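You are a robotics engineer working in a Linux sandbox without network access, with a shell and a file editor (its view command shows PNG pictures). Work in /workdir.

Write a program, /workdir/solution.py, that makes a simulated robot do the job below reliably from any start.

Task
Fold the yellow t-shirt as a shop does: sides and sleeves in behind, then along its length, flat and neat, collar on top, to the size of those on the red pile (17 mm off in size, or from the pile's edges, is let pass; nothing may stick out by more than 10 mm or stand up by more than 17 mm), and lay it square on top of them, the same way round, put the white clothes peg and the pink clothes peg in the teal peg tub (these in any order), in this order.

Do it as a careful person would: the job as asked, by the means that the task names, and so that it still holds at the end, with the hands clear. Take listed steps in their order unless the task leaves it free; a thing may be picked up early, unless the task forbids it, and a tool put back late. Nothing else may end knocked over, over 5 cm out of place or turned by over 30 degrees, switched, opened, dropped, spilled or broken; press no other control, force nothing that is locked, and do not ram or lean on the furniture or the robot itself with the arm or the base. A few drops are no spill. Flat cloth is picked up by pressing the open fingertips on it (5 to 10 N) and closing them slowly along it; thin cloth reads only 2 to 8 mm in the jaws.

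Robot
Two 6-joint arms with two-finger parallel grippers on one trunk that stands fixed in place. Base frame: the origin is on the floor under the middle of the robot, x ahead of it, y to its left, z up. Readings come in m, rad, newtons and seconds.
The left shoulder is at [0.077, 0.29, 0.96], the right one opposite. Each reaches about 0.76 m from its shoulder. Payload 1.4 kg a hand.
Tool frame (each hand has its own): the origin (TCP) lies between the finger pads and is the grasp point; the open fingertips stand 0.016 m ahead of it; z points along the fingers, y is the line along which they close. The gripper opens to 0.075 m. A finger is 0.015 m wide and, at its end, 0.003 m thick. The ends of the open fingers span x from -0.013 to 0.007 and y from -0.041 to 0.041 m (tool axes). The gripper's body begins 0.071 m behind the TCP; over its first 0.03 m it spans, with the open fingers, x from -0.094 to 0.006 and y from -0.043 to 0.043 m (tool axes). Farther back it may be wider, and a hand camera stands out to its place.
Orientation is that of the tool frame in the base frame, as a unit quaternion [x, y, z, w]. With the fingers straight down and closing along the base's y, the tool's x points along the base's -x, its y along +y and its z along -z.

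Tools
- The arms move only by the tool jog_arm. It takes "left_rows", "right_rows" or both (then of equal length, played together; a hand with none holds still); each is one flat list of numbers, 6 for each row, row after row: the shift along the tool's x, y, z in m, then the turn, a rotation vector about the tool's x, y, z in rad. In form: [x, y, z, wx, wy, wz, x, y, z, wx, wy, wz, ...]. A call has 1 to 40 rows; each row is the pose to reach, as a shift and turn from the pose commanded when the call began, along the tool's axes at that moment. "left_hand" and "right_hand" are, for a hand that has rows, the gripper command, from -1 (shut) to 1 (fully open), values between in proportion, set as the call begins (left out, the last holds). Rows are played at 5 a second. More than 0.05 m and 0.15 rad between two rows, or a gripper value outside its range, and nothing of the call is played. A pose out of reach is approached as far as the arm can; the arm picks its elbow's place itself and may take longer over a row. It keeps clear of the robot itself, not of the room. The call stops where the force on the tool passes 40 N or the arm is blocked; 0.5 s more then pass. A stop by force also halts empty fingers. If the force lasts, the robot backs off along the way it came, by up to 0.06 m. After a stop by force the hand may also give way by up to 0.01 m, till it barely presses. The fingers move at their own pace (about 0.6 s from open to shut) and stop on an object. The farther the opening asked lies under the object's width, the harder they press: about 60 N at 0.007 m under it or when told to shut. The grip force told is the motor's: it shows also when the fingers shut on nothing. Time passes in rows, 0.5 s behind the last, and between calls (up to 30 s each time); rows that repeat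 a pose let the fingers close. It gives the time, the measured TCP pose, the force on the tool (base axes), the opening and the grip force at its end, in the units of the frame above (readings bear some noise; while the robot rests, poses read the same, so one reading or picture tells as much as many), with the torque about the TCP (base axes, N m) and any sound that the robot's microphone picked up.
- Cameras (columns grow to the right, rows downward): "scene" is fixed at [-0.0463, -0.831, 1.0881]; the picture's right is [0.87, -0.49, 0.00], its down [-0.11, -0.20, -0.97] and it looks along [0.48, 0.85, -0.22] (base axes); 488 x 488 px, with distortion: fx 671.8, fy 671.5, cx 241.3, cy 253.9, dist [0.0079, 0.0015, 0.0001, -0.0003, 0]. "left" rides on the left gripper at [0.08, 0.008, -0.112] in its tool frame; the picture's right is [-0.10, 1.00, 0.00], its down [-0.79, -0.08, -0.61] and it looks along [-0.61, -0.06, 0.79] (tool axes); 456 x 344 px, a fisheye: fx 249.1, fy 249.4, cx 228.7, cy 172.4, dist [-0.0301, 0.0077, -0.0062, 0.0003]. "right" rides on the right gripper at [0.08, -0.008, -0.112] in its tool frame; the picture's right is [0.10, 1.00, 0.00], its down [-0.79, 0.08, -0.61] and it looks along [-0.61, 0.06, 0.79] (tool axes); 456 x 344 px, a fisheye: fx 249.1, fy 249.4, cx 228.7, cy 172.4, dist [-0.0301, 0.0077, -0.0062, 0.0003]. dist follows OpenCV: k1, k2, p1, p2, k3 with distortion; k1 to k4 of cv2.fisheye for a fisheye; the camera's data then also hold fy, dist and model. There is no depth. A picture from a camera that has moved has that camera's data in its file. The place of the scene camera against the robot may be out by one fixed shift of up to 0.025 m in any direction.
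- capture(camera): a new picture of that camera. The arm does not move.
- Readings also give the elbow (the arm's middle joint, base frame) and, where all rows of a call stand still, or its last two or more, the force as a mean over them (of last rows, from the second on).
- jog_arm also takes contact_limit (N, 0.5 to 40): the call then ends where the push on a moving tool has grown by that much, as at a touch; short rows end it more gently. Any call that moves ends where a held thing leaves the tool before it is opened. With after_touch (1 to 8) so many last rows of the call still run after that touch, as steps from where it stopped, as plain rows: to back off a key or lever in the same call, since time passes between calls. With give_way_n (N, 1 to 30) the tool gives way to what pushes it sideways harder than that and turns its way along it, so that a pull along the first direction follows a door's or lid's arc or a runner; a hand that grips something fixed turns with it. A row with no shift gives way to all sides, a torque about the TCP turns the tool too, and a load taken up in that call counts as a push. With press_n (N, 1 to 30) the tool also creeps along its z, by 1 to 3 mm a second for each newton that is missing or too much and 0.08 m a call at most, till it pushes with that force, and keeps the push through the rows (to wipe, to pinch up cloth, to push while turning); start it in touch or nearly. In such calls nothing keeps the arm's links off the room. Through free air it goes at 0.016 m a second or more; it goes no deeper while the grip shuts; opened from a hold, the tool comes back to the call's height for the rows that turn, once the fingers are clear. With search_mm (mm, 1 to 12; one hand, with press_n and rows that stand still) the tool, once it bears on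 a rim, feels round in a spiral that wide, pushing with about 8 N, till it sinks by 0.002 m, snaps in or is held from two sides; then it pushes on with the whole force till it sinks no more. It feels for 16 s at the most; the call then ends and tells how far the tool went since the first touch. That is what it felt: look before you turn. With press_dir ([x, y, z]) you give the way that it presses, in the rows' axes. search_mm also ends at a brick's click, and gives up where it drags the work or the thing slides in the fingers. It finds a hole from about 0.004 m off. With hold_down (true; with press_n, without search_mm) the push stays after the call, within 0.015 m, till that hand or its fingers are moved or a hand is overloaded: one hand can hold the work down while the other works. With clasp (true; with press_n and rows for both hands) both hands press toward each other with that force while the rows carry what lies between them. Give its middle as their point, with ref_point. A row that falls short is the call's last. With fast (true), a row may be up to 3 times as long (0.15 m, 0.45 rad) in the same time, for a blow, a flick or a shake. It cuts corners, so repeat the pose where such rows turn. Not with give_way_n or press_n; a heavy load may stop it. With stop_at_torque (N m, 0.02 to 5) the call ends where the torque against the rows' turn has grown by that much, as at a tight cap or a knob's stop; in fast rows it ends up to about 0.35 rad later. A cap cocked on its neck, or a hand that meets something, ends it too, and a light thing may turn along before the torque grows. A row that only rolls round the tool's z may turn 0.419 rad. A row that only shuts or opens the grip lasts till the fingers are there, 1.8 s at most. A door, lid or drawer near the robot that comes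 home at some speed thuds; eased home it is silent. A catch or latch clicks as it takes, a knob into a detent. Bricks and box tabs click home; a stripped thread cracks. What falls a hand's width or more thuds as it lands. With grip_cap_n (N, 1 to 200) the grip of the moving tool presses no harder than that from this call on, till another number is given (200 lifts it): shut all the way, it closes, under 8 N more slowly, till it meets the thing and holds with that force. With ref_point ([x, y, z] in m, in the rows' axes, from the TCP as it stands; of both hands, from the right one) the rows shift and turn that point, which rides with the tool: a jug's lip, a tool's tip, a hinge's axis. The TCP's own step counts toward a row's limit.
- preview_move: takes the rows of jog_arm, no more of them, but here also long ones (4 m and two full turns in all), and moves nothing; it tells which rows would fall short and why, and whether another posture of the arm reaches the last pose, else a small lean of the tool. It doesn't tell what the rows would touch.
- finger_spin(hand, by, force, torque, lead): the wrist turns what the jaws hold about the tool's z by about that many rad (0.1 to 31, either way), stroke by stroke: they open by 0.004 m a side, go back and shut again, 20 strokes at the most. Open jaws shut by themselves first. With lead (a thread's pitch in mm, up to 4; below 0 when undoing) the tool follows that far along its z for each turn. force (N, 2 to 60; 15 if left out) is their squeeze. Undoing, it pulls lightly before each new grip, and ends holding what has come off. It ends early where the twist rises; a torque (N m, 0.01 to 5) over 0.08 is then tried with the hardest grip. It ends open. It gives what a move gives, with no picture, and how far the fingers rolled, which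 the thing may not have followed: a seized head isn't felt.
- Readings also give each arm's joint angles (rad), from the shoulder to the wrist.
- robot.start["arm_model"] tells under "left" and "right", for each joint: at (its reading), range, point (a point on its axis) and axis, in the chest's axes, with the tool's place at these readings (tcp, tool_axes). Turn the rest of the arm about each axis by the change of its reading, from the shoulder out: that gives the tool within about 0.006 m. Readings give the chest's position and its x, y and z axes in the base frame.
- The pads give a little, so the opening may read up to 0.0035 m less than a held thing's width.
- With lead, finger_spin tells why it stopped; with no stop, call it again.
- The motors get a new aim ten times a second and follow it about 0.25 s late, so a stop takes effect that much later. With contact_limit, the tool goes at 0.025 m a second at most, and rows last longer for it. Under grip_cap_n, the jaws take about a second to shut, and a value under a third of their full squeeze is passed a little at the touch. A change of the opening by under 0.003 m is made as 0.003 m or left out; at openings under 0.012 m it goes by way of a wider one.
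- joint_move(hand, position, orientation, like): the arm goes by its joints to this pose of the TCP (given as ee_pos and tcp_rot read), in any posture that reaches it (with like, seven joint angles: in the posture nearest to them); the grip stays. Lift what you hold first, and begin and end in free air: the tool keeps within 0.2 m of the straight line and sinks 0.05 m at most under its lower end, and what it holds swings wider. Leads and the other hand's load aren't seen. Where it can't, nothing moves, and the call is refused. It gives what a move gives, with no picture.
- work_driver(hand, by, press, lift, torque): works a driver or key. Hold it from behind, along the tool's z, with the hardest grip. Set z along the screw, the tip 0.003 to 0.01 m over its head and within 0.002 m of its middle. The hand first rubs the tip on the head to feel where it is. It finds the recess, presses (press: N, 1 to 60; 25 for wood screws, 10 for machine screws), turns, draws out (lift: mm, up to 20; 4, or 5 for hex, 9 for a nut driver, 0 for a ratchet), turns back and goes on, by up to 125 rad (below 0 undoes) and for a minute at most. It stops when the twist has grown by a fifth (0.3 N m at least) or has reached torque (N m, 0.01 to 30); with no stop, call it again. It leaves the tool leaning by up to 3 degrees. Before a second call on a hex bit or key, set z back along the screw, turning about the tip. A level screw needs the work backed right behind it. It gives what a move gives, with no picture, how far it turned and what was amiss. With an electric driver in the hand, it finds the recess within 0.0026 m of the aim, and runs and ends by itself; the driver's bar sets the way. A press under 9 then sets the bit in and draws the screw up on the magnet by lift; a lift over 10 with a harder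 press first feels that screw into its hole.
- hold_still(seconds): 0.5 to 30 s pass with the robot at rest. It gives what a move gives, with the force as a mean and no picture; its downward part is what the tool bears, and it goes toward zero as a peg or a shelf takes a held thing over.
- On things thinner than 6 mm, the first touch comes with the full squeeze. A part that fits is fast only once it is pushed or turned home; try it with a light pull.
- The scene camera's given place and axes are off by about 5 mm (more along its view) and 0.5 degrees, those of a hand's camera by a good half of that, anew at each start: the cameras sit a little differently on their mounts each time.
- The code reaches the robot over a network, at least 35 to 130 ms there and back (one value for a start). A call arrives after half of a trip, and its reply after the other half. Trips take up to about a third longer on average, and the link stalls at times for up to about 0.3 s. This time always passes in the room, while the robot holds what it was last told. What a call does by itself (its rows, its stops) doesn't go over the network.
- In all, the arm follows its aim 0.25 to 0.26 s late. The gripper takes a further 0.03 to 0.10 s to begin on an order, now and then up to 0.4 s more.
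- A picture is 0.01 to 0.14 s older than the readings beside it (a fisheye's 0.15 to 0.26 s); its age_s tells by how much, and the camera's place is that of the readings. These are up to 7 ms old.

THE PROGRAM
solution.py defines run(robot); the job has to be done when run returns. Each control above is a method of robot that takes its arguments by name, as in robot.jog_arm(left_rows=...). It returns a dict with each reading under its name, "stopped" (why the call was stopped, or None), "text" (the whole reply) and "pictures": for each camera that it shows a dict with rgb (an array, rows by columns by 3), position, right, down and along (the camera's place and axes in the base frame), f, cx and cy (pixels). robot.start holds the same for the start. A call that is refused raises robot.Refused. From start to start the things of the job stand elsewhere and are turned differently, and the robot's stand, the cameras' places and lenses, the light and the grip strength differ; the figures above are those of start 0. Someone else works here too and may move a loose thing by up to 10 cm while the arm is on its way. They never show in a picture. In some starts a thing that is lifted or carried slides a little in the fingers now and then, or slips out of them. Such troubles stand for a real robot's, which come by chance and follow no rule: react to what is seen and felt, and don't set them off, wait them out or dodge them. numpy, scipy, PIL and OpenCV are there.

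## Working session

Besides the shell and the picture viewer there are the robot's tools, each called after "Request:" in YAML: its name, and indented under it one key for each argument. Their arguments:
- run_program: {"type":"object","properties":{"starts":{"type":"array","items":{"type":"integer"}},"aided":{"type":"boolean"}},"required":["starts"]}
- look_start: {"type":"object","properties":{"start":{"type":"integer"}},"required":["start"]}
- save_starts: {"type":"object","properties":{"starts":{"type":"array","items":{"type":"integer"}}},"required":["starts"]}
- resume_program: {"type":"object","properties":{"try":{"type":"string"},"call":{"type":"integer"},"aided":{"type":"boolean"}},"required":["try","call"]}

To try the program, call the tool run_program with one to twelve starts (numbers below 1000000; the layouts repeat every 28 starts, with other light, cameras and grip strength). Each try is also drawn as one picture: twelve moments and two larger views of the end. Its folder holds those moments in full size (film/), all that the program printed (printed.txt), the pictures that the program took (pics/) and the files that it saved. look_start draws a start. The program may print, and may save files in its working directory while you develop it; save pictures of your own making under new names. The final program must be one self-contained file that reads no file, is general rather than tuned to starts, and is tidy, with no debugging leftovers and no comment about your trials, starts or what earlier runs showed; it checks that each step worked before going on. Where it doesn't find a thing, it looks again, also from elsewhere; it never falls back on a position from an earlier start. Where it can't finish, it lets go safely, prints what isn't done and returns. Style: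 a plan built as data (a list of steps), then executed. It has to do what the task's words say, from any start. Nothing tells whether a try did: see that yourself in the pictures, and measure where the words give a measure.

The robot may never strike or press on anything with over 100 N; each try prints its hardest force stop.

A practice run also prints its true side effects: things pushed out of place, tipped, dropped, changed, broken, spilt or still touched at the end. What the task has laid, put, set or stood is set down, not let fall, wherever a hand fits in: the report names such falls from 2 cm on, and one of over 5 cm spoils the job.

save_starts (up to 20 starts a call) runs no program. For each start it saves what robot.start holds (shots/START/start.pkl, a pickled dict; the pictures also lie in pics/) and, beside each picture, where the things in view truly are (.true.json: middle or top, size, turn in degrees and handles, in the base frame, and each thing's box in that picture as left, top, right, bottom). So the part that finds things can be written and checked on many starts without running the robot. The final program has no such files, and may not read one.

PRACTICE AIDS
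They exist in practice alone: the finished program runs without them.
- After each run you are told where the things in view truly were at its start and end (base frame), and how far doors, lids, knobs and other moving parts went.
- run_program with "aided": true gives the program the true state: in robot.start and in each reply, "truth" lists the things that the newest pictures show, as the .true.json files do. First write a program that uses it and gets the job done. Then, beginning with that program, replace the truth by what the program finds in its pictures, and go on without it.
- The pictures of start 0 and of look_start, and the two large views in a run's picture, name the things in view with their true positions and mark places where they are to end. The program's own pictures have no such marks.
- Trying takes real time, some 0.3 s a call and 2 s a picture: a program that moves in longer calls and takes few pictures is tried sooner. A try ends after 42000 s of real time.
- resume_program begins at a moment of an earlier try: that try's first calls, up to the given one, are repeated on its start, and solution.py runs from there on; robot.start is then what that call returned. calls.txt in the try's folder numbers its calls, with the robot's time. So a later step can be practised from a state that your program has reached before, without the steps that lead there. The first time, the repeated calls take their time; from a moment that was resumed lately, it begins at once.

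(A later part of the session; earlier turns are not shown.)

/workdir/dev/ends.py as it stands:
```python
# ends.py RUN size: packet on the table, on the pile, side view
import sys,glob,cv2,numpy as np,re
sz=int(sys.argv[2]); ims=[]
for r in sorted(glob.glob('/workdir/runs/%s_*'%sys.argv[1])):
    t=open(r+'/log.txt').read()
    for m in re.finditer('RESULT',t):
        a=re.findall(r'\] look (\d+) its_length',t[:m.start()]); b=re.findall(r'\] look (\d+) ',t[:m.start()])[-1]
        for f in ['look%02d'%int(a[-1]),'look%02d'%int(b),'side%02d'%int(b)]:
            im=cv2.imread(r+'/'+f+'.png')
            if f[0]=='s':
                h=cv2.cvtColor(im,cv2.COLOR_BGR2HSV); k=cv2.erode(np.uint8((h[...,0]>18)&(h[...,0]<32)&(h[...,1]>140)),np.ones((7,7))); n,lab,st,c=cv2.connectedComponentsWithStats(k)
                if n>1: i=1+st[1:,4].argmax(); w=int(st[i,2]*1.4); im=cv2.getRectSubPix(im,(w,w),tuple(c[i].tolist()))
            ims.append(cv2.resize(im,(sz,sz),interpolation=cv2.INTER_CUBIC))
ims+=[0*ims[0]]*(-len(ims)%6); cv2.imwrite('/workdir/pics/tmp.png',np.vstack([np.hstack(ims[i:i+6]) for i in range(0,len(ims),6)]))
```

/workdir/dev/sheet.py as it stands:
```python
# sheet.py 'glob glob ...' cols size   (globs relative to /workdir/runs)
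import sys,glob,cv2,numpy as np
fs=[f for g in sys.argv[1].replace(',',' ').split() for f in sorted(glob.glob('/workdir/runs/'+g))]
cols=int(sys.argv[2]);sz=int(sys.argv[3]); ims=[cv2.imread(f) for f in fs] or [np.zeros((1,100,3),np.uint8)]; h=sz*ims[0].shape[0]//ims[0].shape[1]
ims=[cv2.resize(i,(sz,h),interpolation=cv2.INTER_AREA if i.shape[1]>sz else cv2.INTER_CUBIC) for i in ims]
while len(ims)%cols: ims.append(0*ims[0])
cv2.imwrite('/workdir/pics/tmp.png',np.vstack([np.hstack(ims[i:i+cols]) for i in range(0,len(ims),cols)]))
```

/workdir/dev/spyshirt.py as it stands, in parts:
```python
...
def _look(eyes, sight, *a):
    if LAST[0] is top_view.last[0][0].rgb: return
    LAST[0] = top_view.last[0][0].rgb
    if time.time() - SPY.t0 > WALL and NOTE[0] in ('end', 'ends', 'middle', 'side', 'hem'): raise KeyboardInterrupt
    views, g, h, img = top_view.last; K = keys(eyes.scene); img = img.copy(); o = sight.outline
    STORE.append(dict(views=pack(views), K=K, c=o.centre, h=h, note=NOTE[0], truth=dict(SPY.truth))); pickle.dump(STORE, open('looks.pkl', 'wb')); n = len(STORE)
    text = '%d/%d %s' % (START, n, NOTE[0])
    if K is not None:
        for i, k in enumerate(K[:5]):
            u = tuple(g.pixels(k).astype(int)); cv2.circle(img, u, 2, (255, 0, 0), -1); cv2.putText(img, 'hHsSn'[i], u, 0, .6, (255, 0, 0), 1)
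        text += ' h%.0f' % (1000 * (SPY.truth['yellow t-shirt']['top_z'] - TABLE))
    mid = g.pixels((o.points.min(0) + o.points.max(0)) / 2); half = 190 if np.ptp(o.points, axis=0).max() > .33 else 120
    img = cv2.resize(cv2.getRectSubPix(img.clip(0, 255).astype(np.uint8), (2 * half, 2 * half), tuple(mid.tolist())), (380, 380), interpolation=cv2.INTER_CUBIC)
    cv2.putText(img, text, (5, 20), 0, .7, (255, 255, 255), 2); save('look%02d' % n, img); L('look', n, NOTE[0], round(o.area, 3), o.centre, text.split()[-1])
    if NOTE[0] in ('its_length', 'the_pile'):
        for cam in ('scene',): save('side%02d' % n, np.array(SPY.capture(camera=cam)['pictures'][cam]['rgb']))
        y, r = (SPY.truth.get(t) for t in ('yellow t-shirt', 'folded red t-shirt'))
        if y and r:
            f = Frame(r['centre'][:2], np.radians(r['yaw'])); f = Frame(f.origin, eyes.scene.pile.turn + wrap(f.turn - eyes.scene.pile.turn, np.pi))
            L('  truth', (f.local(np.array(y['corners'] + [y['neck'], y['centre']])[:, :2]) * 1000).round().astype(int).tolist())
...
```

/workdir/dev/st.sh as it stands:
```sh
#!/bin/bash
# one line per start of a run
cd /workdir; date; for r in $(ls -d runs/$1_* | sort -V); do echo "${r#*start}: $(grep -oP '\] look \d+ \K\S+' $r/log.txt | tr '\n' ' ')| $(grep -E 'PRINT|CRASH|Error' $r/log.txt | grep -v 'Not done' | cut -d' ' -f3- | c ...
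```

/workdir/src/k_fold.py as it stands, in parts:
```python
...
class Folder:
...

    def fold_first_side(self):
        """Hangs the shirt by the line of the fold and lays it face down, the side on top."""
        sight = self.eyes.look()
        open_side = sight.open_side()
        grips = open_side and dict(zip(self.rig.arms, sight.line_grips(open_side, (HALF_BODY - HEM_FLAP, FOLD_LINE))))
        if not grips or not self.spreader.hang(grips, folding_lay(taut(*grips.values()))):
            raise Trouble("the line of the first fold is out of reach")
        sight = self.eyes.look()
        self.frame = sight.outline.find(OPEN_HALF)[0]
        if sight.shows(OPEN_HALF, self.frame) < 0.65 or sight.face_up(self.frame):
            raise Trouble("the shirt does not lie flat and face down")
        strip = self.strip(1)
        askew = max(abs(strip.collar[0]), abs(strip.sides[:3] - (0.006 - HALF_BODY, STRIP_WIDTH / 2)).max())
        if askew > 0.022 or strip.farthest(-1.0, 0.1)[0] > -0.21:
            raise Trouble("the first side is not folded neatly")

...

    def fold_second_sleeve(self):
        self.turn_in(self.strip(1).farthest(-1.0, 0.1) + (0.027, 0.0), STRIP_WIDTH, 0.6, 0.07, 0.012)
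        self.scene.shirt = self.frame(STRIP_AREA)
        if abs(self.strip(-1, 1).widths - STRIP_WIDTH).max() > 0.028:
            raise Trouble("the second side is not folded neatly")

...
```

Request:
run_program:
  starts: [154,156,157,159,160,161,162,163,164,165,166,167]
  aided: true

```text
start 154: the program ran to its end; ended at 538 s after 359 calls; force stops 0; side effects: none; picture: runs/048_start154/film.png
truly, at the start (base frame, m): yellow t-shirt middle [0.422, 0.18, 0.766], its own corners (two of the hem, then the upper outer ends) [[0.44, 0.183, 0.741], [0.381, 0.214, 0.741], [0.344, 0.233, 0.745], [0.517, 0.152, 0.741]], the middle of its top edge [0.361, 0.277, 0.741], 24% lying open; white clothes peg middle [0.463, -0.109, 0.748], turned -86.0 degrees; teal peg tub top [0.626, -0.247, 0.744], turned -52.0 degrees; pink clothes peg middle [0.522, -0.187, 0.748], turned 41.0 degrees; folded red t-shirt middle [0.628, 0.047, 0.771], turned -14.0 degrees; folded red t-shirt middle [0.626, 0.043, 0.75], turned -17.0 degrees; teal peg tub middle [0.626, -0.247, 0.76], turned -52.0 degrees
truly, at the end (base frame, m): yellow t-shirt middle [0.375, 0.346, 0.753], its own corners (two of the hem, then the upper outer ends) [[0.421, 0.588, 0.765], [0.317, 0.413, 0.742], [0.307, 0.149, 0.749], [0.335, 0.319, 0.741]], the middle of its top edge [0.4, 0.21, 0.742], 43% lying open; white clothes peg middle [0.598, -0.132, 0.748], turned -11.0 degrees; teal peg tub top [0.626, -0.247, 0.744], turned -52.0 degrees; pink clothes peg middle [0.522, -0.187, 0.748], turned 41.0 degrees; folded red t-shirt middle [0.628, 0.046, 0.771], turned -14.0 degrees; folded red t-shirt middle [0.626, 0.043, 0.75], turned -17.0 degrees

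start 156: the program ran to its end; ended at 488 s after 325 calls; force stops 0; side effects: none; picture: runs/048_start156/film.png
truly, at the start (base frame, m): yellow t-shirt middle [0.414, 0.307, 0.766], its own corners (two of the hem, then the upper outer ends) [[0.43, 0.316, 0.741], [0.364, 0.327, 0.741], [0.323, 0.334, 0.745], [0.512, 0.311, 0.741]], the middle of its top edge [0.325, 0.381, 0.741], 24% lying open; white clothes peg middle [0.463, 0.005, 0.748], turned -65.0 degrees; teal peg tub top [0.609, -0.17, 0.744], turned -30.0 degrees; pink clothes peg middle [0.491, -0.089, 0.748], turned 30.0 degrees
truly, at the end (base frame, m): yellow t-shirt middle [0.71, 0.002, 0.797], its own corners (two of the hem, then the upper outer ends) [[0.74, 0.057, 0.789], [0.773, 0.016, 0.783], [0.702, 0.016, 0.789], [0.784, 0.004, 0.803]], the middle of its top edge [0.78, 0.085, 0.783], 26% lying open; white clothes peg middle [0.633, -0.092, 0.748], turned 10.0 degrees; teal peg tub top [0.608, -0.173, 0.744], turned -29.0 degrees; pink clothes peg middle [0.516, -0.135, 0.748], turned 89.0 degrees

start 157: the program ran to its end; ended at 591 s after 375 calls; force stops 0; side effects: none; picture: runs/048_start157/film.png
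truly, at the start (base frame, m): yellow t-shirt middle [0.428, 0.175, 0.766], its own corners (two of the hem, then the upper outer ends) [[0.444, 0.185, 0.741], [0.378, 0.193, 0.741], [0.336, 0.198, 0.745], [0.526, 0.182, 0.741]], the middle of its top edge [0.337, 0.245, 0.741], 24% lying open; white clothes peg middle [0.378, -0.042, 0.748], turned -168.0 degrees; teal peg tub top [0.61, -0.239, 0.744], turned -77.0 degrees; pink clothes peg middle [0.5, -0.202, 0.748], turned -152.0 degrees; folded red t-shirt middle [0.666, 0.056, 0.771], turned -21.0 degrees; folded red t-shirt middle [0.663, 0.055, 0.75], turned -24.0 degrees
truly, at the end (base frame, m): yellow t-shirt middle [0.4, 0.331, 0.76], its own corners (two of the hem, then the upper outer ends) [[0.436, 0.436, 0.751], [0.494, 0.477, 0.742], [0.512, 0.395, 0.759], [0.403, 0.297, 0.752]], the middle of its top edge [0.424, 0.337, 0.764], 27% lying open; white clothes peg middle [0.613, -0.115, 0.748], turned -168.0 degrees; teal peg tub top [0.61, -0.239, 0.744], turned -77.0 degrees; pink clothes peg middle [0.5, -0.202, 0.748], turned -152.0 degrees; folded red t-shirt middle [0.664, 0.051, 0.75], turned -27.0 degrees; folded red t-shirt middle [0.672, 0.022, 0.771], turned -36.0 degrees

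start 159: the program ran to its end; ended at 520 s after 371 calls; force stops 0; side effects: none; picture: runs/048_start159/film.png
truly, at the start (base frame, m): yellow t-shirt middle [0.507, 0.124, 0.766], its own corners (two of the hem, then the upper outer ends) [[0.524, 0.114, 0.741], [0.5, 0.177, 0.741], [0.484, 0.216, 0.745], [0.56, 0.04, 0.741]], the middle of its top edge [0.526, 0.237, 0.741], 24% lying open; white clothes peg middle [0.449, -0.034, 0.748], turned -68.0 degrees; teal peg tub top [0.391, -0.316, 0.744], turned -99.0 degrees; pink clothes peg middle [0.413, -0.115, 0.748], turned -11.0 degrees; teal peg tub middle [0.391, -0.316, 0.76], turned -99.0 degrees; folded red t-shirt middle [0.614, -0.225, 0.771], turned -67.0 degrees; folded red t-shirt middle [0.611, -0.223, 0.75], turned -69.0 degrees
truly, at the end (base frame, m): yellow t-shirt middle [0.599, -0.227, 0.796], its own corners (two of the hem, then the upper outer ends) [[0.671, -0.169, 0.788], [0.681, -0.224, 0.79], [0.569, -0.25, 0.791], [0.662, -0.247, 0.802]], the middle of its top edge [0.694, -0.173, 0.781], 26% lying open; white clothes peg middle [0.401, -0.321, 0.752], turned -96.0 degrees; teal peg tub top [0.391, -0.316, 0.744], turned -99.0 degrees; pink clothes peg middle [0.673, -0.35, 0.748], turned -15.0 degrees; teal peg tub middle [0.391, -0.316, 0.76], turned -99.0 degrees
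truly, parts that move: top dark chest of drawers dark drawer slides from 0 (shut) to 313 (open) mm: 0 at the start, 0 to 0 on the way, 0 at the end

start 160: the program ran to its end; ended at 786 s after 478 calls; force stops 0; side effects: none; picture: runs/048_start160/film.png
truly, at the start (base frame, m): yellow t-shirt middle [0.534, 0.133, 0.766], its own corners (two of the hem, then the upper outer ends) [[0.553, 0.13, 0.741], [0.506, 0.179, 0.741], [0.477, 0.209, 0.745], [0.615, 0.076, 0.741]], the middle of its top edge [0.507, 0.245, 0.741], 24% lying open; white clothes peg middle [0.283, -0.176, 0.748], turned 86.0 degrees; teal peg tub top [0.327, -0.292, 0.744], turned 103.0 degrees; pink clothes peg middle [0.372, -0.088, 0.748], turned -104.0 degrees; teal peg tub middle [0.327, -0.292, 0.76], turned 103.0 degrees; folded red t-shirt middle [0.58, -0.114, 0.771], turned -61.0 degrees; folded red t-shirt middle [0.576, -0.116, 0.75], turned -64.0 degrees
truly, at the end (base frame, m): yellow t-shirt middle [0.464, 0.218, 0.76], its own corners (two of the hem, then the upper outer ends) [[0.542, 0.087, 0.752], [0.493, 0.035, 0.746], [0.553, 0.181, 0.742], [0.49, 0.278, 0.778]], the middle of its top edge [0.51, 0.283, 0.746], 27% lying open; white clothes peg middle [0.283, -0.176, 0.748], turned 86.0 degrees; teal peg tub top [0.327, -0.292, 0.744], turned 103.0 degrees; pink clothes peg middle [0.604, -0.303, 0.748], turned 161.0 degrees; folded red t-shirt middle [0.58, -0.115, 0.771], turned -61.0 degrees; folded red t-shirt middle [0.576, -0.116, 0.75], turned -64.0 degrees; teal peg tub middle [0.327, -0.292, 0.76], turned 103.0 degrees
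truly, parts that move: top dark chest of drawers dark drawer slides from 0 (shut) to 313 (open) mm: 0 at the start, 0 to 0 on the way, 0 at the end

start 161: the program ran to its end; ended at 590 s after 369 calls; force stops 0; side effects: none; picture: runs/048_start161/film.png
truly, at the start (base frame, m): yellow t-shirt middle [0.456, 0.114, 0.766], its own corners (two of the hem, then the upper outer ends) [[0.471, 0.102, 0.741], [0.458, 0.168, 0.741], [0.45, 0.209, 0.745], [0.494, 0.023, 0.741]], the middle of its top edge [0.495, 0.223, 0.741], 24% lying open; white clothes peg middle [0.365, -0.126, 0.748], turned -116.0 degrees; teal peg tub top [0.35, -0.314, 0.744], turned -94.0 degrees; pink clothes peg middle [0.339, -0.209, 0.748], turned 16.0 degrees; teal peg tub middle [0.35, -0.314, 0.76], turned -94.0 degrees; folded red t-shirt middle [0.566, -0.133, 0.771], turned -61.0 degrees; folded red t-shirt middle [0.563, -0.135, 0.75], turned -63.0 degrees
truly, at the end (base frame, m): yellow t-shirt middle [0.556, 0.295, 0.75], its own corners (two of the hem, then the upper outer ends) [[0.437, 0.204, 0.742], [0.692, 0.054, 0.751], [0.586, 0.385, 0.741], [0.622, 0.499, 0.748]], the middle of its top edge [0.404, 0.39, 0.757], 48% lying open; white clothes peg middle [0.618, -0.315, 0.748], turned 149.0 degrees; teal peg tub top [0.35, -0.314, 0.744], turned -94.0 degrees; pink clothes peg middle [0.339, -0.209, 0.748], turned 16.0 degrees; folded red t-shirt middle [0.566, -0.134, 0.771], turned -61.0 degrees; folded red t-shirt middle [0.563, -0.135, 0.75], turned -63.0 degrees; teal peg tub middle [0.35, -0.314, 0.76], turned -94.0 degrees
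truly, parts that move: top dark chest of drawers dark drawer slides from 0 (shut) to 313 (open) mm: 0 at the start, 0 to 0 on the way, 0 at the end

start 162: the program ran to its end; ended at 672 s after 412 calls; force stops 0; side effects: none; picture: runs/048_start162/film.png
truly, at the start (base frame, m): yellow t-shirt middle [0.589, 0.332, 0.766], its own corners (two of the hem, then the upper outer ends) [[0.606, 0.325, 0.741], [0.575, 0.384, 0.741], [0.554, 0.421, 0.745], [0.652, 0.256, 0.741]], the middle of its top edge [0.593, 0.447, 0.741], 24% lying open; white clothes peg middle [0.379, 0.014, 0.748], turned 8.0 degrees; teal peg tub top [0.386, -0.145, 0.744], turned -107.0 degrees; pink clothes peg middle [0.491, 0.056, 0.748], turned 32.0 degrees; teal peg tub middle [0.386, -0.145, 0.76], turned -107.0 degrees; folded red t-shirt middle [0.609, -0.103, 0.771], turned -90.0 degrees; folded red t-shirt middle [0.607, -0.1, 0.75], turned -93.0 degrees
truly, at the end (base frame, m): yellow t-shirt middle [0.446, 0.205, 0.759], its own corners (two of the hem, then the upper outer ends) [[0.397, 0.145, 0.741], [0.406, 0.325, 0.756], [0.535, 0.406, 0.748], [0.408, 0.184, 0.743]], the middle of its top edge [0.507, 0.267, 0.742], 32% lying open; white clothes peg middle [0.447, -0.21, 0.748], turned 33.0 degrees; teal peg tub top [0.386, -0.145, 0.744], turned -107.0 degrees; pink clothes peg middle [0.437, -0.059, 0.748], turned -52.0 degrees; teal peg tub middle [0.386, -0.145, 0.76], turned -107.0 degrees; folded red t-shirt middle [0.609, -0.103, 0.771], turned -90.0 degrees; folded red t-shirt middle [0.607, -0.1, 0.75], turned -93.0 degrees
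truly, parts that move: top dark chest of drawers dark drawer slides from 0 (shut) to 313 (open) mm: 0 at the start, 0 to 0 on the way, 0 at the end

start 163: the program ran to its end; ended at 493 s after 334 calls; force stops 0; side effects: none; picture: runs/048_start163/film.png
truly, at the start (base frame, m): yellow t-shirt middle [0.576, 0.036, 0.766], its own corners (two of the hem, then the upper outer ends) [[0.595, 0.036, 0.741], [0.544, 0.079, 0.741], [0.511, 0.105, 0.745], [0.663, -0.011, 0.741]], the middle of its top edge [0.537, 0.144, 0.741], 24% lying open; white clothes peg middle [0.392, -0.195, 0.748], turned -123.0 degrees; teal peg tub top [0.46, -0.412, 0.744], turned -92.0 degrees; pink clothes peg middle [0.342, -0.341, 0.748], turned -23.0 degrees; teal peg tub middle [0.46, -0.412, 0.76], turned -92.0 degrees; folded red t-shirt middle [0.618, -0.213, 0.771], turned -82.0 degrees; folded red t-shirt middle [0.618, -0.204, 0.75], turned -84.0 degrees
truly, at the end (base frame, m): yellow t-shirt middle [0.59, -0.228, 0.794], its own corners (two of the hem, then the upper outer ends) [[0.633, -0.174, 0.788], [0.639, -0.219, 0.79], [0.59, -0.247, 0.794], [0.671, -0.262, 0.8]], the middle of its top edge [0.717, -0.223, 0.783], 31% lying open; white clothes peg middle [0.472, -0.411, 0.752], turned 89.0 degrees; teal peg tub top [0.459, -0.412, 0.744], turned -92.0 degrees; pink clothes peg middle [0.444, -0.42, 0.752], turned -95.0 degrees; teal peg tub middle [0.459, -0.412, 0.76], turned -92.0 degrees
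truly, parts that move: top dark chest of drawers dark drawer slides from 0 (shut) to 313 (open) mm: 0 at the start, 0 to 0 on the way, 0 at the end

start 164: the program ran to its end; ended at 563 s after 383 calls; force stops 0; side effects: none; picture: runs/048_start164/film.png
truly, at the start (base frame, m): yellow t-shirt middle [0.603, 0.07, 0.766], its own corners (two of the hem, then the upper outer ends) [[0.622, 0.071, 0.741], [0.568, 0.11, 0.741], [0.533, 0.134, 0.745], [0.693, 0.029, 0.741]], the middle of its top edge [0.556, 0.175, 0.741], 24% lying open; white clothes peg middle [0.494, -0.101, 0.748], turned -68.0 degrees; teal peg tub top [0.454, -0.288, 0.744], turned -66.0 degrees; pink clothes peg middle [0.418, -0.145, 0.748], turned 150.0 degrees; teal peg tub middle [0.454, -0.288, 0.76], turned -66.0 degrees; folded red t-shirt middle [0.678, -0.182, 0.771], turned -100.0 degrees; folded red t-shirt middle [0.676, -0.183, 0.75], turned -103.0 degrees
truly, at the end (base frame, m): yellow t-shirt middle [0.656, -0.182, 0.793], its own corners (two of the hem, then the upper outer ends) [[0.733, -0.158, 0.785], [0.699, -0.25, 0.79], [0.662, -0.182, 0.787], [0.712, -0.244, 0.796]], the middle of its top edge [0.773, -0.219, 0.78], 29% lying open; white clothes peg middle [0.435, -0.298, 0.753], turned -65.0 degrees; teal peg tub top [0.452, -0.288, 0.744], turned -66.0 degrees; pink clothes peg middle [0.466, -0.286, 0.752], turned 112.0 degrees; brass oil cup middle [0.42, 0.625, 0.758], turned 180.0 degrees

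start 165: the program ran to its end; ended at 588 s after 380 calls; force stops 0; side effects: none; picture: runs/048_start165/film.png
truly, at the start (base frame, m): yellow t-shirt middle [0.54, 0.303, 0.766], its own corners (two of the hem, then the upper outer ends) [[0.555, 0.291, 0.741], [0.54, 0.356, 0.741], [0.529, 0.397, 0.745], [0.582, 0.213, 0.741]], the middle of its top edge [0.573, 0.413, 0.741], 24% lying open; white clothes peg middle [0.323, 0.061, 0.748], turned 61.0 degrees; teal peg tub top [0.387, -0.203, 0.744], turned -97.0 degrees; pink clothes peg middle [0.355, -0.1, 0.748], turned 172.0 degrees; teal peg tub middle [0.387, -0.203, 0.76], turned -97.0 degrees; folded red t-shirt middle [0.592, -0.079, 0.771], turned -84.0 degrees; folded red t-shirt middle [0.593, -0.072, 0.75], turned -87.0 degrees
truly, at the end (base frame, m): yellow t-shirt middle [0.425, 0.222, 0.757], its own corners (two of the hem, then the upper outer ends) [[0.355, 0.093, 0.742], [0.388, 0.015, 0.747], [0.566, 0.282, 0.753], [0.425, 0.347, 0.741]], the middle of its top edge [0.486, 0.336, 0.742], 34% lying open; white clothes peg middle [0.635, -0.236, 0.748], turned 37.0 degrees; teal peg tub top [0.387, -0.203, 0.744], turned -97.0 degrees; pink clothes peg middle [0.355, -0.1, 0.748], turned 172.0 degrees; brass oil cup middle [0.37, 0.775, 0.758], turned 180.0 degrees
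truly, parts that move: top dark chest of drawers dark drawer slides from 0 (shut) to 313 (open) mm: 0 at the start, 0 to 0 on the way, 0 at the end

start 166: the program ran to its end; ended at 806 s after 491 calls; force stops 0; side effects: none; picture: runs/048_start166/film.png
truly, at the start (base frame, m): yellow t-shirt middle [0.621, 0.062, 0.766], its own corners (two of the hem, then the upper outer ends) [[0.64, 0.064, 0.741], [0.585, 0.101, 0.741], [0.55, 0.125, 0.745], [0.712, 0.024, 0.741]], the middle of its top edge [0.572, 0.166, 0.741], 24% lying open; white clothes peg middle [0.368, -0.093, 0.748], turned 87.0 degrees; teal peg tub top [0.43, -0.31, 0.744], turned -90.0 degrees; pink clothes peg middle [0.438, -0.194, 0.748], turned -164.0 degrees; teal peg tub middle [0.43, -0.31, 0.76], turned -90.0 degrees; folded red t-shirt middle [0.644, -0.289, 0.771], turned -78.0 degrees; folded red t-shirt middle [0.644, -0.28, 0.75], turned -81.0 degrees
truly, at the end (base frame, m): yellow t-shirt middle [0.498, 0.123, 0.757], its own corners (two of the hem, then the upper outer ends) [[0.391, -0.032, 0.742], [0.552, -0.02, 0.743], [0.567, 0.075, 0.741], [0.505, 0.062, 0.741]], the middle of its top edge [0.522, 0.155, 0.744], 33% lying open; white clothes peg middle [0.362, -0.389, 0.748], turned 99.0 degrees; teal peg tub top [0.43, -0.31, 0.744], turned -90.0 degrees; pink clothes peg middle [0.483, -0.394, 0.748], turned -113.0 degrees; teal peg tub middle [0.43, -0.31, 0.76], turned -90.0 degrees; folded red t-shirt middle [0.631, -0.308, 0.771], turned -81.0 degrees; folded red t-shirt middle [0.641, -0.283, 0.75], turned -81.0 degrees

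start 167: the program ran to its end; ended at 719 s after 422 calls; force stops 0; side effects: none; picture: runs/048_start167/film.png
truly, at the start (base frame, m): yellow t-shirt middle [0.592, 0.094, 0.766], its own corners (two of the hem, then the upper outer ends) [[0.611, 0.096, 0.741], [0.556, 0.134, 0.741], [0.521, 0.157, 0.745], [0.683, 0.055, 0.741]], the middle of its top edge [0.544, 0.199, 0.741], 24% lying open; white clothes peg middle [0.368, -0.167, 0.748], turned 38.0 degrees; teal peg tub top [0.343, -0.402, 0.744], turned -68.0 degrees; pink clothes peg middle [0.337, -0.264, 0.748], turned -7.0 degrees; teal peg tub middle [0.343, -0.402, 0.76], turned -68.0 degrees; folded red t-shirt middle [0.577, -0.311, 0.771], turned -59.0 degrees; folded red t-shirt middle [0.573, -0.312, 0.75], turned -62.0 degrees
truly, at the end (base frame, m): yellow t-shirt middle [0.467, 0.033, 0.76], its own corners (two of the hem, then the upper outer ends) [[0.496, 0.222, 0.753], [0.526, 0.092, 0.779], [0.348, -0.157, 0.743], [0.508, 0.06, 0.751]], the middle of its top edge [0.487, 0.039, 0.743], 33% lying open; white clothes peg middle [0.656, -0.44, 0.748], turned -19.0 degrees; teal peg tub top [0.343, -0.402, 0.744], turned -68.0 degrees; pink clothes peg middle [0.455, -0.438, 0.748], turned -36.0 degrees; teal peg tub middle [0.343, -0.402, 0.76], turned -68.0 degrees
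truly, parts that move: top dark chest of drawers dark drawer slides from 0 (shut) to 313 (open) mm: 0 at the start, 0 to 0 on the way, 0 at the end
```

```bash
cd /workdir && bash dev/st.sh 048 | sed 's/the_pile/P/g; s/first_side/F/g; s/second_sleeve/S/g; s/its_length/L/g; s/the_shirt/0/g'; grep -E "RESULT|MOVED" runs/048_*/log.txt | cut -c15-170; python3 dev/ends.py 048 250
```

```text
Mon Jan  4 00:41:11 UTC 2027
154: 0 end end ends side F S S L P P P P P middle end ends | lay it on the pile: the folded shirt does not lie square on the pile;wall; stops 0 [2312|538|c359]
156: 0 end ends hem side side F S S L P P P P P | lay it on the pile: the folded shirt is not of the pile's size;spread the shirt: the shirt is out of reach; stops 0 [1864|488|c325]
157: 0 end end ends end ends hem side side F S S L P P P P P | lay it on the pile: the folded shirt does not lie square on the pile;wall; stops 0 [2428|590|c375]
159: 0 end ends hem side side F S S L P P P P P | put the pink peg in the tub: the pink peg is out of reach; stops 0 [1858|520|c371]
160: 0 end ends hem side side side end end ends end ends end ends side F S S L P P P P P | lay it on the pile: the folded shirt does not lie square on the pile;wall; stops 0 [3272|786|c478]
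161: 0 end ends hem side side F S S L P P P P P middle end | lay it on the pile: the folded shirt does not lie square on the pile;wall; stops 0 [2371|590|c369]
162: 0 end ends hem side side side side F side F hem end ends side | fold in the first side: the shirt does not lie flat and face down;fold in the first side: the shirt does not lie flat and face down;wall; stops 0 [2330|672|c412]
163: 0 end ends hem side F S S L P P P P | Done.; stops 0 [1719|493|c334]
164: 0 end ends side F side F S S L P P P P P | fold in the first side: the first side is not folded neatly;Done.; stops 0 [1915|563|c383]
165: 0 end ends hem side side F side F S S L P P P P P middle | fold in the first side: the first side is not folded neatly;lay it on the pile: the folded shirt does not lie square on the pile;wall; stops 0 [2430|588|c380]
166: 0 end ends side F side F side side end end ends hem side side F S S L P P P P P | fold in the first side: the first side is not folded neatly;fold in the first side: the shirt does not lie flat and face down;lay it on the pile: the folded shirt does not lie square on the pile;wall; stops 0 [3158|806|c491]
167: 0 end ends side F S S L end end ends side F side F side F | fold it along its length: the folded shirt is not of the pile's size;fold in the first side: the shirt does not lie flat and face down;fold in the first side: the shirt does not lie flat and face down;fold in the first side: the shirt does not lie flat and face down;wall; stops 0 [2479|718|c422]
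154/log.txt:[1689|420|c294]   RESULT [198, 231] [-4, -21] 0.09 over r,c,l,f [0, -14, 18, 23]
156/log.txt:[1605|461|c300]    MOVED folded red t-shirt [0.732, 0.037, 0.771] [0.736, 0.03, 0.771]
156/log.txt:[1698|465|c304]    MOVED folded red t-shirt [0.736, 0.03, 0.771] [0.74, 0.022, 0.771]
157/log.txt:[2061|536|c337]    MOVED folded red t-shirt [0.666, 0.056, 0.771] [0.671, 0.03, 0.771]
157/log.txt:[2125|539|c341]    MOVED folded red t-shirt [0.671, 0.03, 0.771] [0.672, 0.024, 0.771]
157/log.txt:[2253|559|c358]   RESULT [203, 217] [0, -14] -0.01 over r,c,l,f [8, -18, 16, 14]
159/log.txt:[1650|462|c315]    MOVED folded red t-shirt [0.614, -0.225, 0.771] [0.594, -0.247, 0.771]
159/log.txt:[1788|483|c336]   RESULT [179, 216] [-6, -1] 0.004 over r,c,l,f [-8, -7, 4, -3]
160/log.txt:[3105|756|c462]   RESULT [196, 235] [3, -8] 0.017 over r,c,l,f [7, 2, 6, 18]
161/log.txt:[1892|497|c321]   RESULT [181, 238] [1, -12] -0.015 over r,c,l,f [-1, -3, 6, 19]
163/log.txt:[1671|437|c291]   RESULT [195, 233] [9, -12] 0.033 over r,c,l,f [13, -8, 4, 15]
164/log.txt:[1573|484|c313]    MOVED folded red t-shirt [0.678, -0.183, 0.771] [0.664, -0.2, 0.771]
164/log.txt:[1595|485|c315]    MOVED folded red t-shirt [0.664, -0.2, 0.771] [0.651, -0.209, 0.771]
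164/log.txt:[1675|489|c319]    MOVED folded red t-shirt [0.651, -0.209, 0.771] [0.646, -0.211, 0.771]
164/log.txt:[1868|511|c340]   RESULT [182, 223] [8, -8] -0.137 over r,c,l,f [15, -11, -2, 14]
164/log.txt:[1909|553|c375]    MOVED teal peg tub [0.452, -0.289, 0.76] [0.447, -0.29, 0.76]
164/log.txt:[1911|555|c376]    MOVED teal peg tub [0.447, -0.29, 0.76] [0.452, -0.288, 0.76]
165/log.txt:[2134|529|c348]   RESULT [198, 224] [1, -4] -0.109 over r,c,l,f [19, -1, 9, 9]
166/log.txt:[2677|749|c450]    MOVED folded red t-shirt [0.644, -0.289, 0.771] [0.636, -0.302, 0.771]
166/log.txt:[2759|753|c454]    MOVED folded red t-shirt [0.636, -0.302, 0.771] [0.631, -0.308, 0.771]
166/log.txt:[2946|775|c475]   RESULT [166, 213] [-23, -7] 0.142 over r,c,l,f [-22, -2, 10, 10]
```

View /workdir/pics/tmp.png

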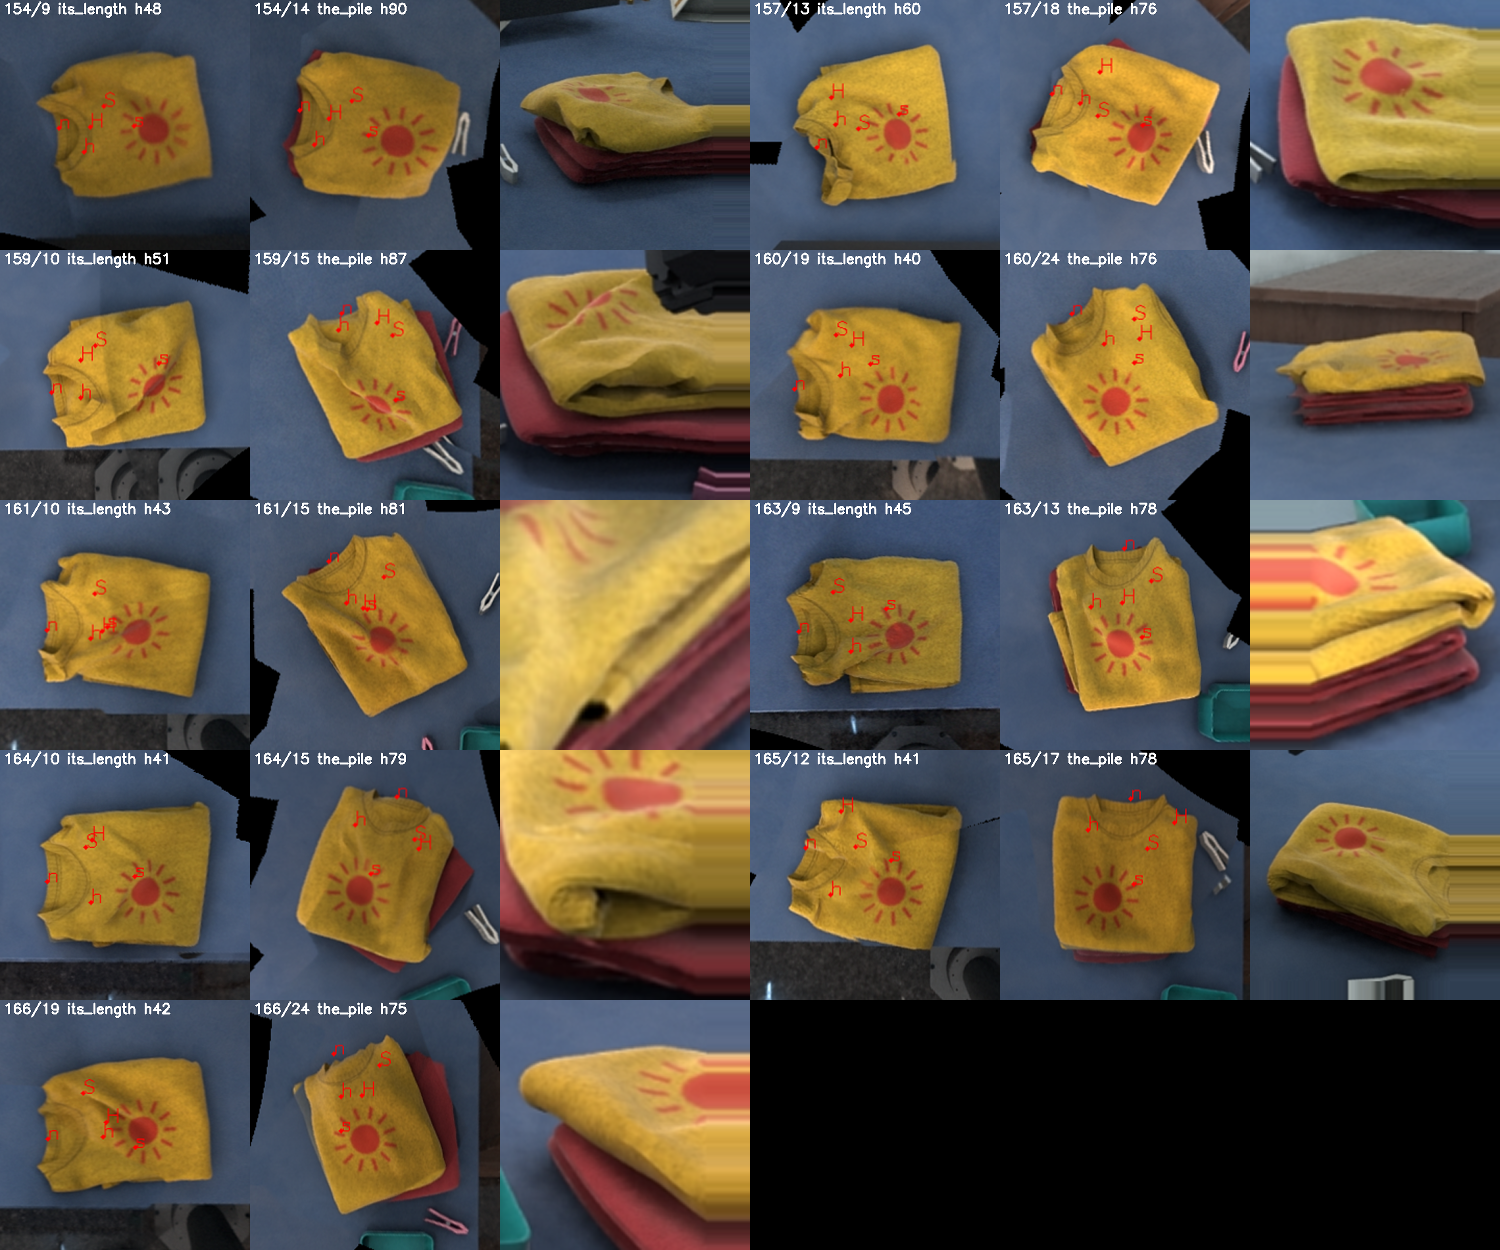

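```bash
cd /workdir && for s in 154 157 160 161 163 164 165 166; do echo $s; grep -E "seen|RESULT|packet|haul" runs/048_start$s/log.txt | cut -d' ' -f2- | cut -c1-150 | sed 's/  */ /g' | grep -vE "^ packet.*XX" | tail -12; done 2>&1 | grep -v "packet" | cut -c1-140; python3 dev/sheet.py '048_start159/board*.png 048_start164/board*.png 048_start166/board*.png 048_start157/board*.png' 4 380
```

```text
154
 haul r -0.1 cost 3.9 from [-296, 155] 0.39 tw [0.0, -0.14] expect [0, 0] 0.002 end [69, -61] 0.002
 haul r -0.08 cost 4.1 from [-296, 155] 0.39 tw [0.0, -0.14] expect [-63, 63] 0.148 end [69, -61] 0.001
True seen [-71, 90] 0.301 hold [59, -99] hand [15, 13] -0.045
 haul r -0.23 cost 0.7 from [15, 13] 0.3 tw [-0.13, -0.02] expect [-27, 36] 0.067 end [59, -99] -0.0
True seen [-39, 24] 0.16 hold [63, -93] hand [38, -59] -0.061
 haul r -0.33 cost 6.4 from [38, -59] 0.16 tw [0.09, -0.2] expect [1, 9] 0.115 end [64, -95] 0.009
True seen [-10, -2] 0.15 hold [73, -86] hand [75, -76] -0.166
 haul r -0.33 cost 20.3 from [75, -76] 0.15 tw [0.01, -0.02] expect [-9, -7] 0.104 end [71, -94] 0.069
True seen [-10, -6] 0.096 hold [74, -87] hand [72, -86] -0.172
 haul r -0.33 cost 17.9 from [72, -86] 0.1 tw [0.06, 0.05] expect [-7, -10] 0.086 end [74, -90] 0.086
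 RESULT [198, 231] [-4, -21] 0.09 over r,c,l,f [0, -14, 18, 23]
157
 haul r -0.35 cost 4.7 from [-330, 101] 0.55 tw [0.0, -0.3] expect [0, 0] 0.002 end [72, -54] 0.002
 haul r -0.33 cost 4.7 from [-330, 101] 0.55 tw [0.0, -0.31] expect [-67, 64] 0.18 end [72, -54] 0.002
False seen [-67, 64] 0.18 hold [72, -53] hand [13, 24] -0.325
 haul r -0.33 cost 0.6 from [13, 24] 0.18 tw [-0.19, -0.19] expect [-31, 35] 0.079 end [72, -53] 0.003
False seen [-31, 35] 0.079 hold [72, -53] hand [45, -13] -0.368
 haul r -0.33 cost 0.1 from [45, -13] 0.08 tw [-0.14, -0.08] expect [-13, 15] 0.03 end [72, -53] 0.003
True seen [-15, 54] 0.06 hold [70, -95] hand [60, -37] -0.317
 haul r -0.33 cost 4.5 from [60, -37] 0.06 tw [-0.07, 0.21] expect [-5, 3] -0.054 end [71, -95] -0.009
True seen [-11, -2] 0.003 hold [71, -93] hand [60, -95] -0.282
 haul r -0.33 cost 4.8 from [60, -95] 0.0 tw [0.03, 0.02] expect [-6, -6] 0.018 end [67, -98] 0.018
 RESULT [203, 217] [0, -14] -0.01 over r,c,l,f [8, -18, 16, 14]
160
 haul r 0.15 cost 3.7 from [-378, 68] 0.97 tw [-0.0, -0.34] expect [0, 0] 0.001 end [65, -65] 0.001
 haul r 0.17 cost 3.7 from [-378, 68] 0.97 tw [0.0, -0.34] expect [-53, 68] 0.219 end [65, -65] 0.001
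True seen [-66, 83] 0.306 hold [67, -89] hand [24, 19] 0.361
 haul r 0.08 cost 0.6 from [24, 19] 0.31 tw [-0.04, -0.04] expect [-27, 37] 0.1 end [67, -89] 0.001
True seen [-43, 36] 0.175 hold [76, -95] hand [49, -44] 0.224
 haul r 0.0 cost 2.1 from [49, -44] 0.18 tw [0.04, -0.25] expect [-11, 13] 0.073 end [76, -96] 0.01
True seen [-15, 8] 0.036 hold [83, -88] hand [72, -76] -0.041
 haul r 0.0 cost 1.3 from [72, -76] 0.04 tw [-0.09, -0.09] expect [-8, 3] 0.027 end [82, -89] 0.017
True seen [-10, 5] 0.012 hold [86, -88] hand [77, -82] -0.038
 haul r 0.0 cost 0.7 from [77, -82] 0.01 tw [-0.07, -0.06] expect [-2, -2] 0.01 end [85, -90] 0.01
 RESULT [196, 235] [3, -8] 0.017 over r,c,l,f [7, 2, 6, 18]
161
 haul r 0.15 cost 3.4 from [-366, 80] 0.9 tw [0.0, -0.28] expect [0, 0] 0.001 end [63, -65] 0.001
 haul r 0.18 cost 3.4 from [-366, 80] 0.9 tw [0.0, -0.28] expect [-52, 67] 0.219 end [63, -65] 0.001
True seen [-72, 90] 0.389 hold [61, -103] hand [23, 17] 0.364
 haul r 0.01 cost 0.9 from [23, 17] 0.39 tw [-0.05, -0.03] expect [-27, 37] 0.11 end [61, -103] 0.001
True seen [-33, 19] 0.118 hold [69, -87] hand [45, -59] 0.175
 haul r -0.0 cost 6.5 from [45, -59] 0.12 tw [0.05, -0.17] expect [1, 8] 0.122 end [69, -88] 0.012
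True seen [-6, 11] 0.171 hold [71, -94] hand [80, -69] 0.111
 haul r -0.0 cost 5.0 from [80, -69] 0.17 tw [-0.07, -0.12] expect [-4, 1] 0.059 end [71, -97] 0.021
True seen [0, 1] 0.073 hold [66, -95] hand [73, -89] 0.034
 haul r -0.0 cost 4.9 from [73, -89] 0.07 tw [-0.04, -0.04] expect [1, -5] 0.028 end [70, -98] 0.028
 RESULT [181, 238] [1, -12] -0.015 over r,c,l,f [-1, -3, 6, 19]
163
 haul r 0.15 cost 6.8 from [-445, -95] 1.43 tw [0.0, -0.57] expect [0, 0] 0.001 end [67, -70] 0.001
 haul r 0.15 cost 6.8 from [-445, -95] 1.43 tw [-0.0, -0.57] expect [-54, 64] 0.191 end [67, -70] 0.001
True seen [-91, 73] 0.424 hold [80, -106] hand [25, 9] 0.296
 haul r -0.05 cost 1.0 from [25, 9] 0.42 tw [-0.09, -0.18] expect [-28, 34] 0.145 end [80, -106] 0.002
True seen [-36, 22] 0.205 hold [83, -101] hand [66, -60] 0.047
 haul r -0.11 cost 4.6 from [66, -60] 0.21 tw [-0.07, -0.24] expect [-3, 8] 0.128 end [83, -103] 0.009
True seen [0, -1] 0.086 hold [84, -89] hand [92, -82] -0.111
 haul r -0.11 cost 6.2 from [92, -82] 0.09 tw [-0.09, -0.09] expect [1, -6] 0.023 end [87, -93] 0.023
 RESULT [195, 233] [9, -12] 0.033 over r,c,l,f [13, -8, 4, 15]
164
 haul r -0.1 cost 18.1 from [-390, -251] 1.74 tw [-0.0, -0.6] expect [0, 0] -0.002 end [67, -67] -0.002
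 haul r -0.09 cost 18.1 from [-390, -251] 1.74 tw [0.0, -0.6] expect [-22, 52] 0.442 end [67, -67] -0.002
False seen [-22, 52] 0.442 hold [67, -66] hand [67, 21] 0.192
 haul r -0.09 cost 2.4 from [67, 21] 0.44 tw [-0.18, -0.21] expect [-9, 31] 0.222 end [67, -66] 0.003
False seen [-9, 31] 0.222 hold [67, -66] hand [71, -19] 0.003
 haul r -0.09 cost 1.9 from [71, -19] 0.22 tw [-0.14, -0.1] expect [-5, 14] 0.083 end [68, -66] 0.004
True seen [-12, 48] 0.14 hold [66, -104] hand [67, -47] -0.017
 haul r -0.09 cost 3.5 from [67, -47] 0.14 tw [-0.07, 0.26] expect [-5, 9] -0.004 end [67, -104] -0.009
True seen [3, -15] -0.105 hold [65, -74] hand [60, -96] 0.017
 haul r -0.09 cost 19.5 from [60, -96] -0.11 tw [0.21, 0.16] expect [10, -13] -0.017 end [74, -89] -0.017
 RESULT [182, 223] [8, -8] -0.137 over r,c,l,f [15, -11, -2, 14]
165
 haul r 0.15 cost 11.2 from [-340, -119] 1.3 tw [0.0, -0.6] expect [0, 0] -0.001 end [71, -59] -0.001
 haul r 0.17 cost 11.3 from [-340, -119] 1.3 tw [0.0, -0.6] expect [-34, 68] 0.419 end [71, -59] -0.001
True seen [-49, 73] 0.375 hold [85, -66] hand [55, 43] 0.536
 haul r 0.21 cost 1.0 from [55, 43] 0.37 tw [-0.06, -0.06] expect [-21, 34] 0.126 end [86, -66] 0.001
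True seen [-16, 27] 0.187 hold [78, -63] hand [72, -21] 0.349
 haul r 0.15 cost 2.6 from [72, -21] 0.19 tw [0.01, -0.15] expect [-7, 12] 0.091 end [78, -64] 0.015
True seen [-8, 17] 0.168 hold [73, -74] hand [77, -44] 0.195
 haul r 0.15 cost 2.8 from [77, -44] 0.17 tw [-0.13, -0.14] expect [-4, 3] 0.047 end [73, -76] 0.015
True seen [-3, 8] 0.062 hold [71, -80] hand [73, -68] 0.091
 haul r 0.15 cost 1.4 from [73, -68] 0.06 tw [-0.12, -0.1] expect [1, -1] 0.012 end [74, -80] 0.012
 RESULT [198, 224] [1, -4] -0.109 over r,c,l,f [19, -1, 9, 9]
166
 haul r 0.15 cost 5.9 from [-485, -42] 1.49 tw [0.0, -0.49] expect [0, 0] 0.001 end [59, -70] 0.001
 haul r 0.07 cost 5.6 from [-485, -42] 1.49 tw [0.0, -0.47] expect [-51, 67] 0.21 end [59, -70] 0.001
False seen [-51, 67] 0.21 hold [59, -69] hand [22, 11] 0.249
 haul r 0.07 cost 0.5 from [22, 11] 0.21 tw [-0.04, -0.07] expect [-26, 37] 0.101 end [59, -69] 0.002
False seen [-26, 37] 0.101 hold [59, -69] hand [39, -26] 0.171
 haul r 0.07 cost 0.4 from [39, -26] 0.1 tw [-0.01, -0.03] expect [-11, 16] 0.037 end [59, -69] 0.003
False seen [-11, 16] 0.037 hold [59, -70] hand [51, -52] 0.157
 haul r 0.07 cost 0.3 from [51, -52] 0.04 tw [0.04, 0.02] expect [-5, 6] 0.018 end [59, -70] 0.008
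False seen [-5, 6] 0.018 hold [59, -70] hand [55, -62] 0.169
 haul r 0.07 cost 0.3 from [55, -62] 0.02 tw [0.08, 0.07] expect [0, 0] 0.012 end [60, -69] 0.012
 RESULT [166, 213] [-23, -7] 0.142 over r,c,l,f [-22, -2, 10, 10]
```

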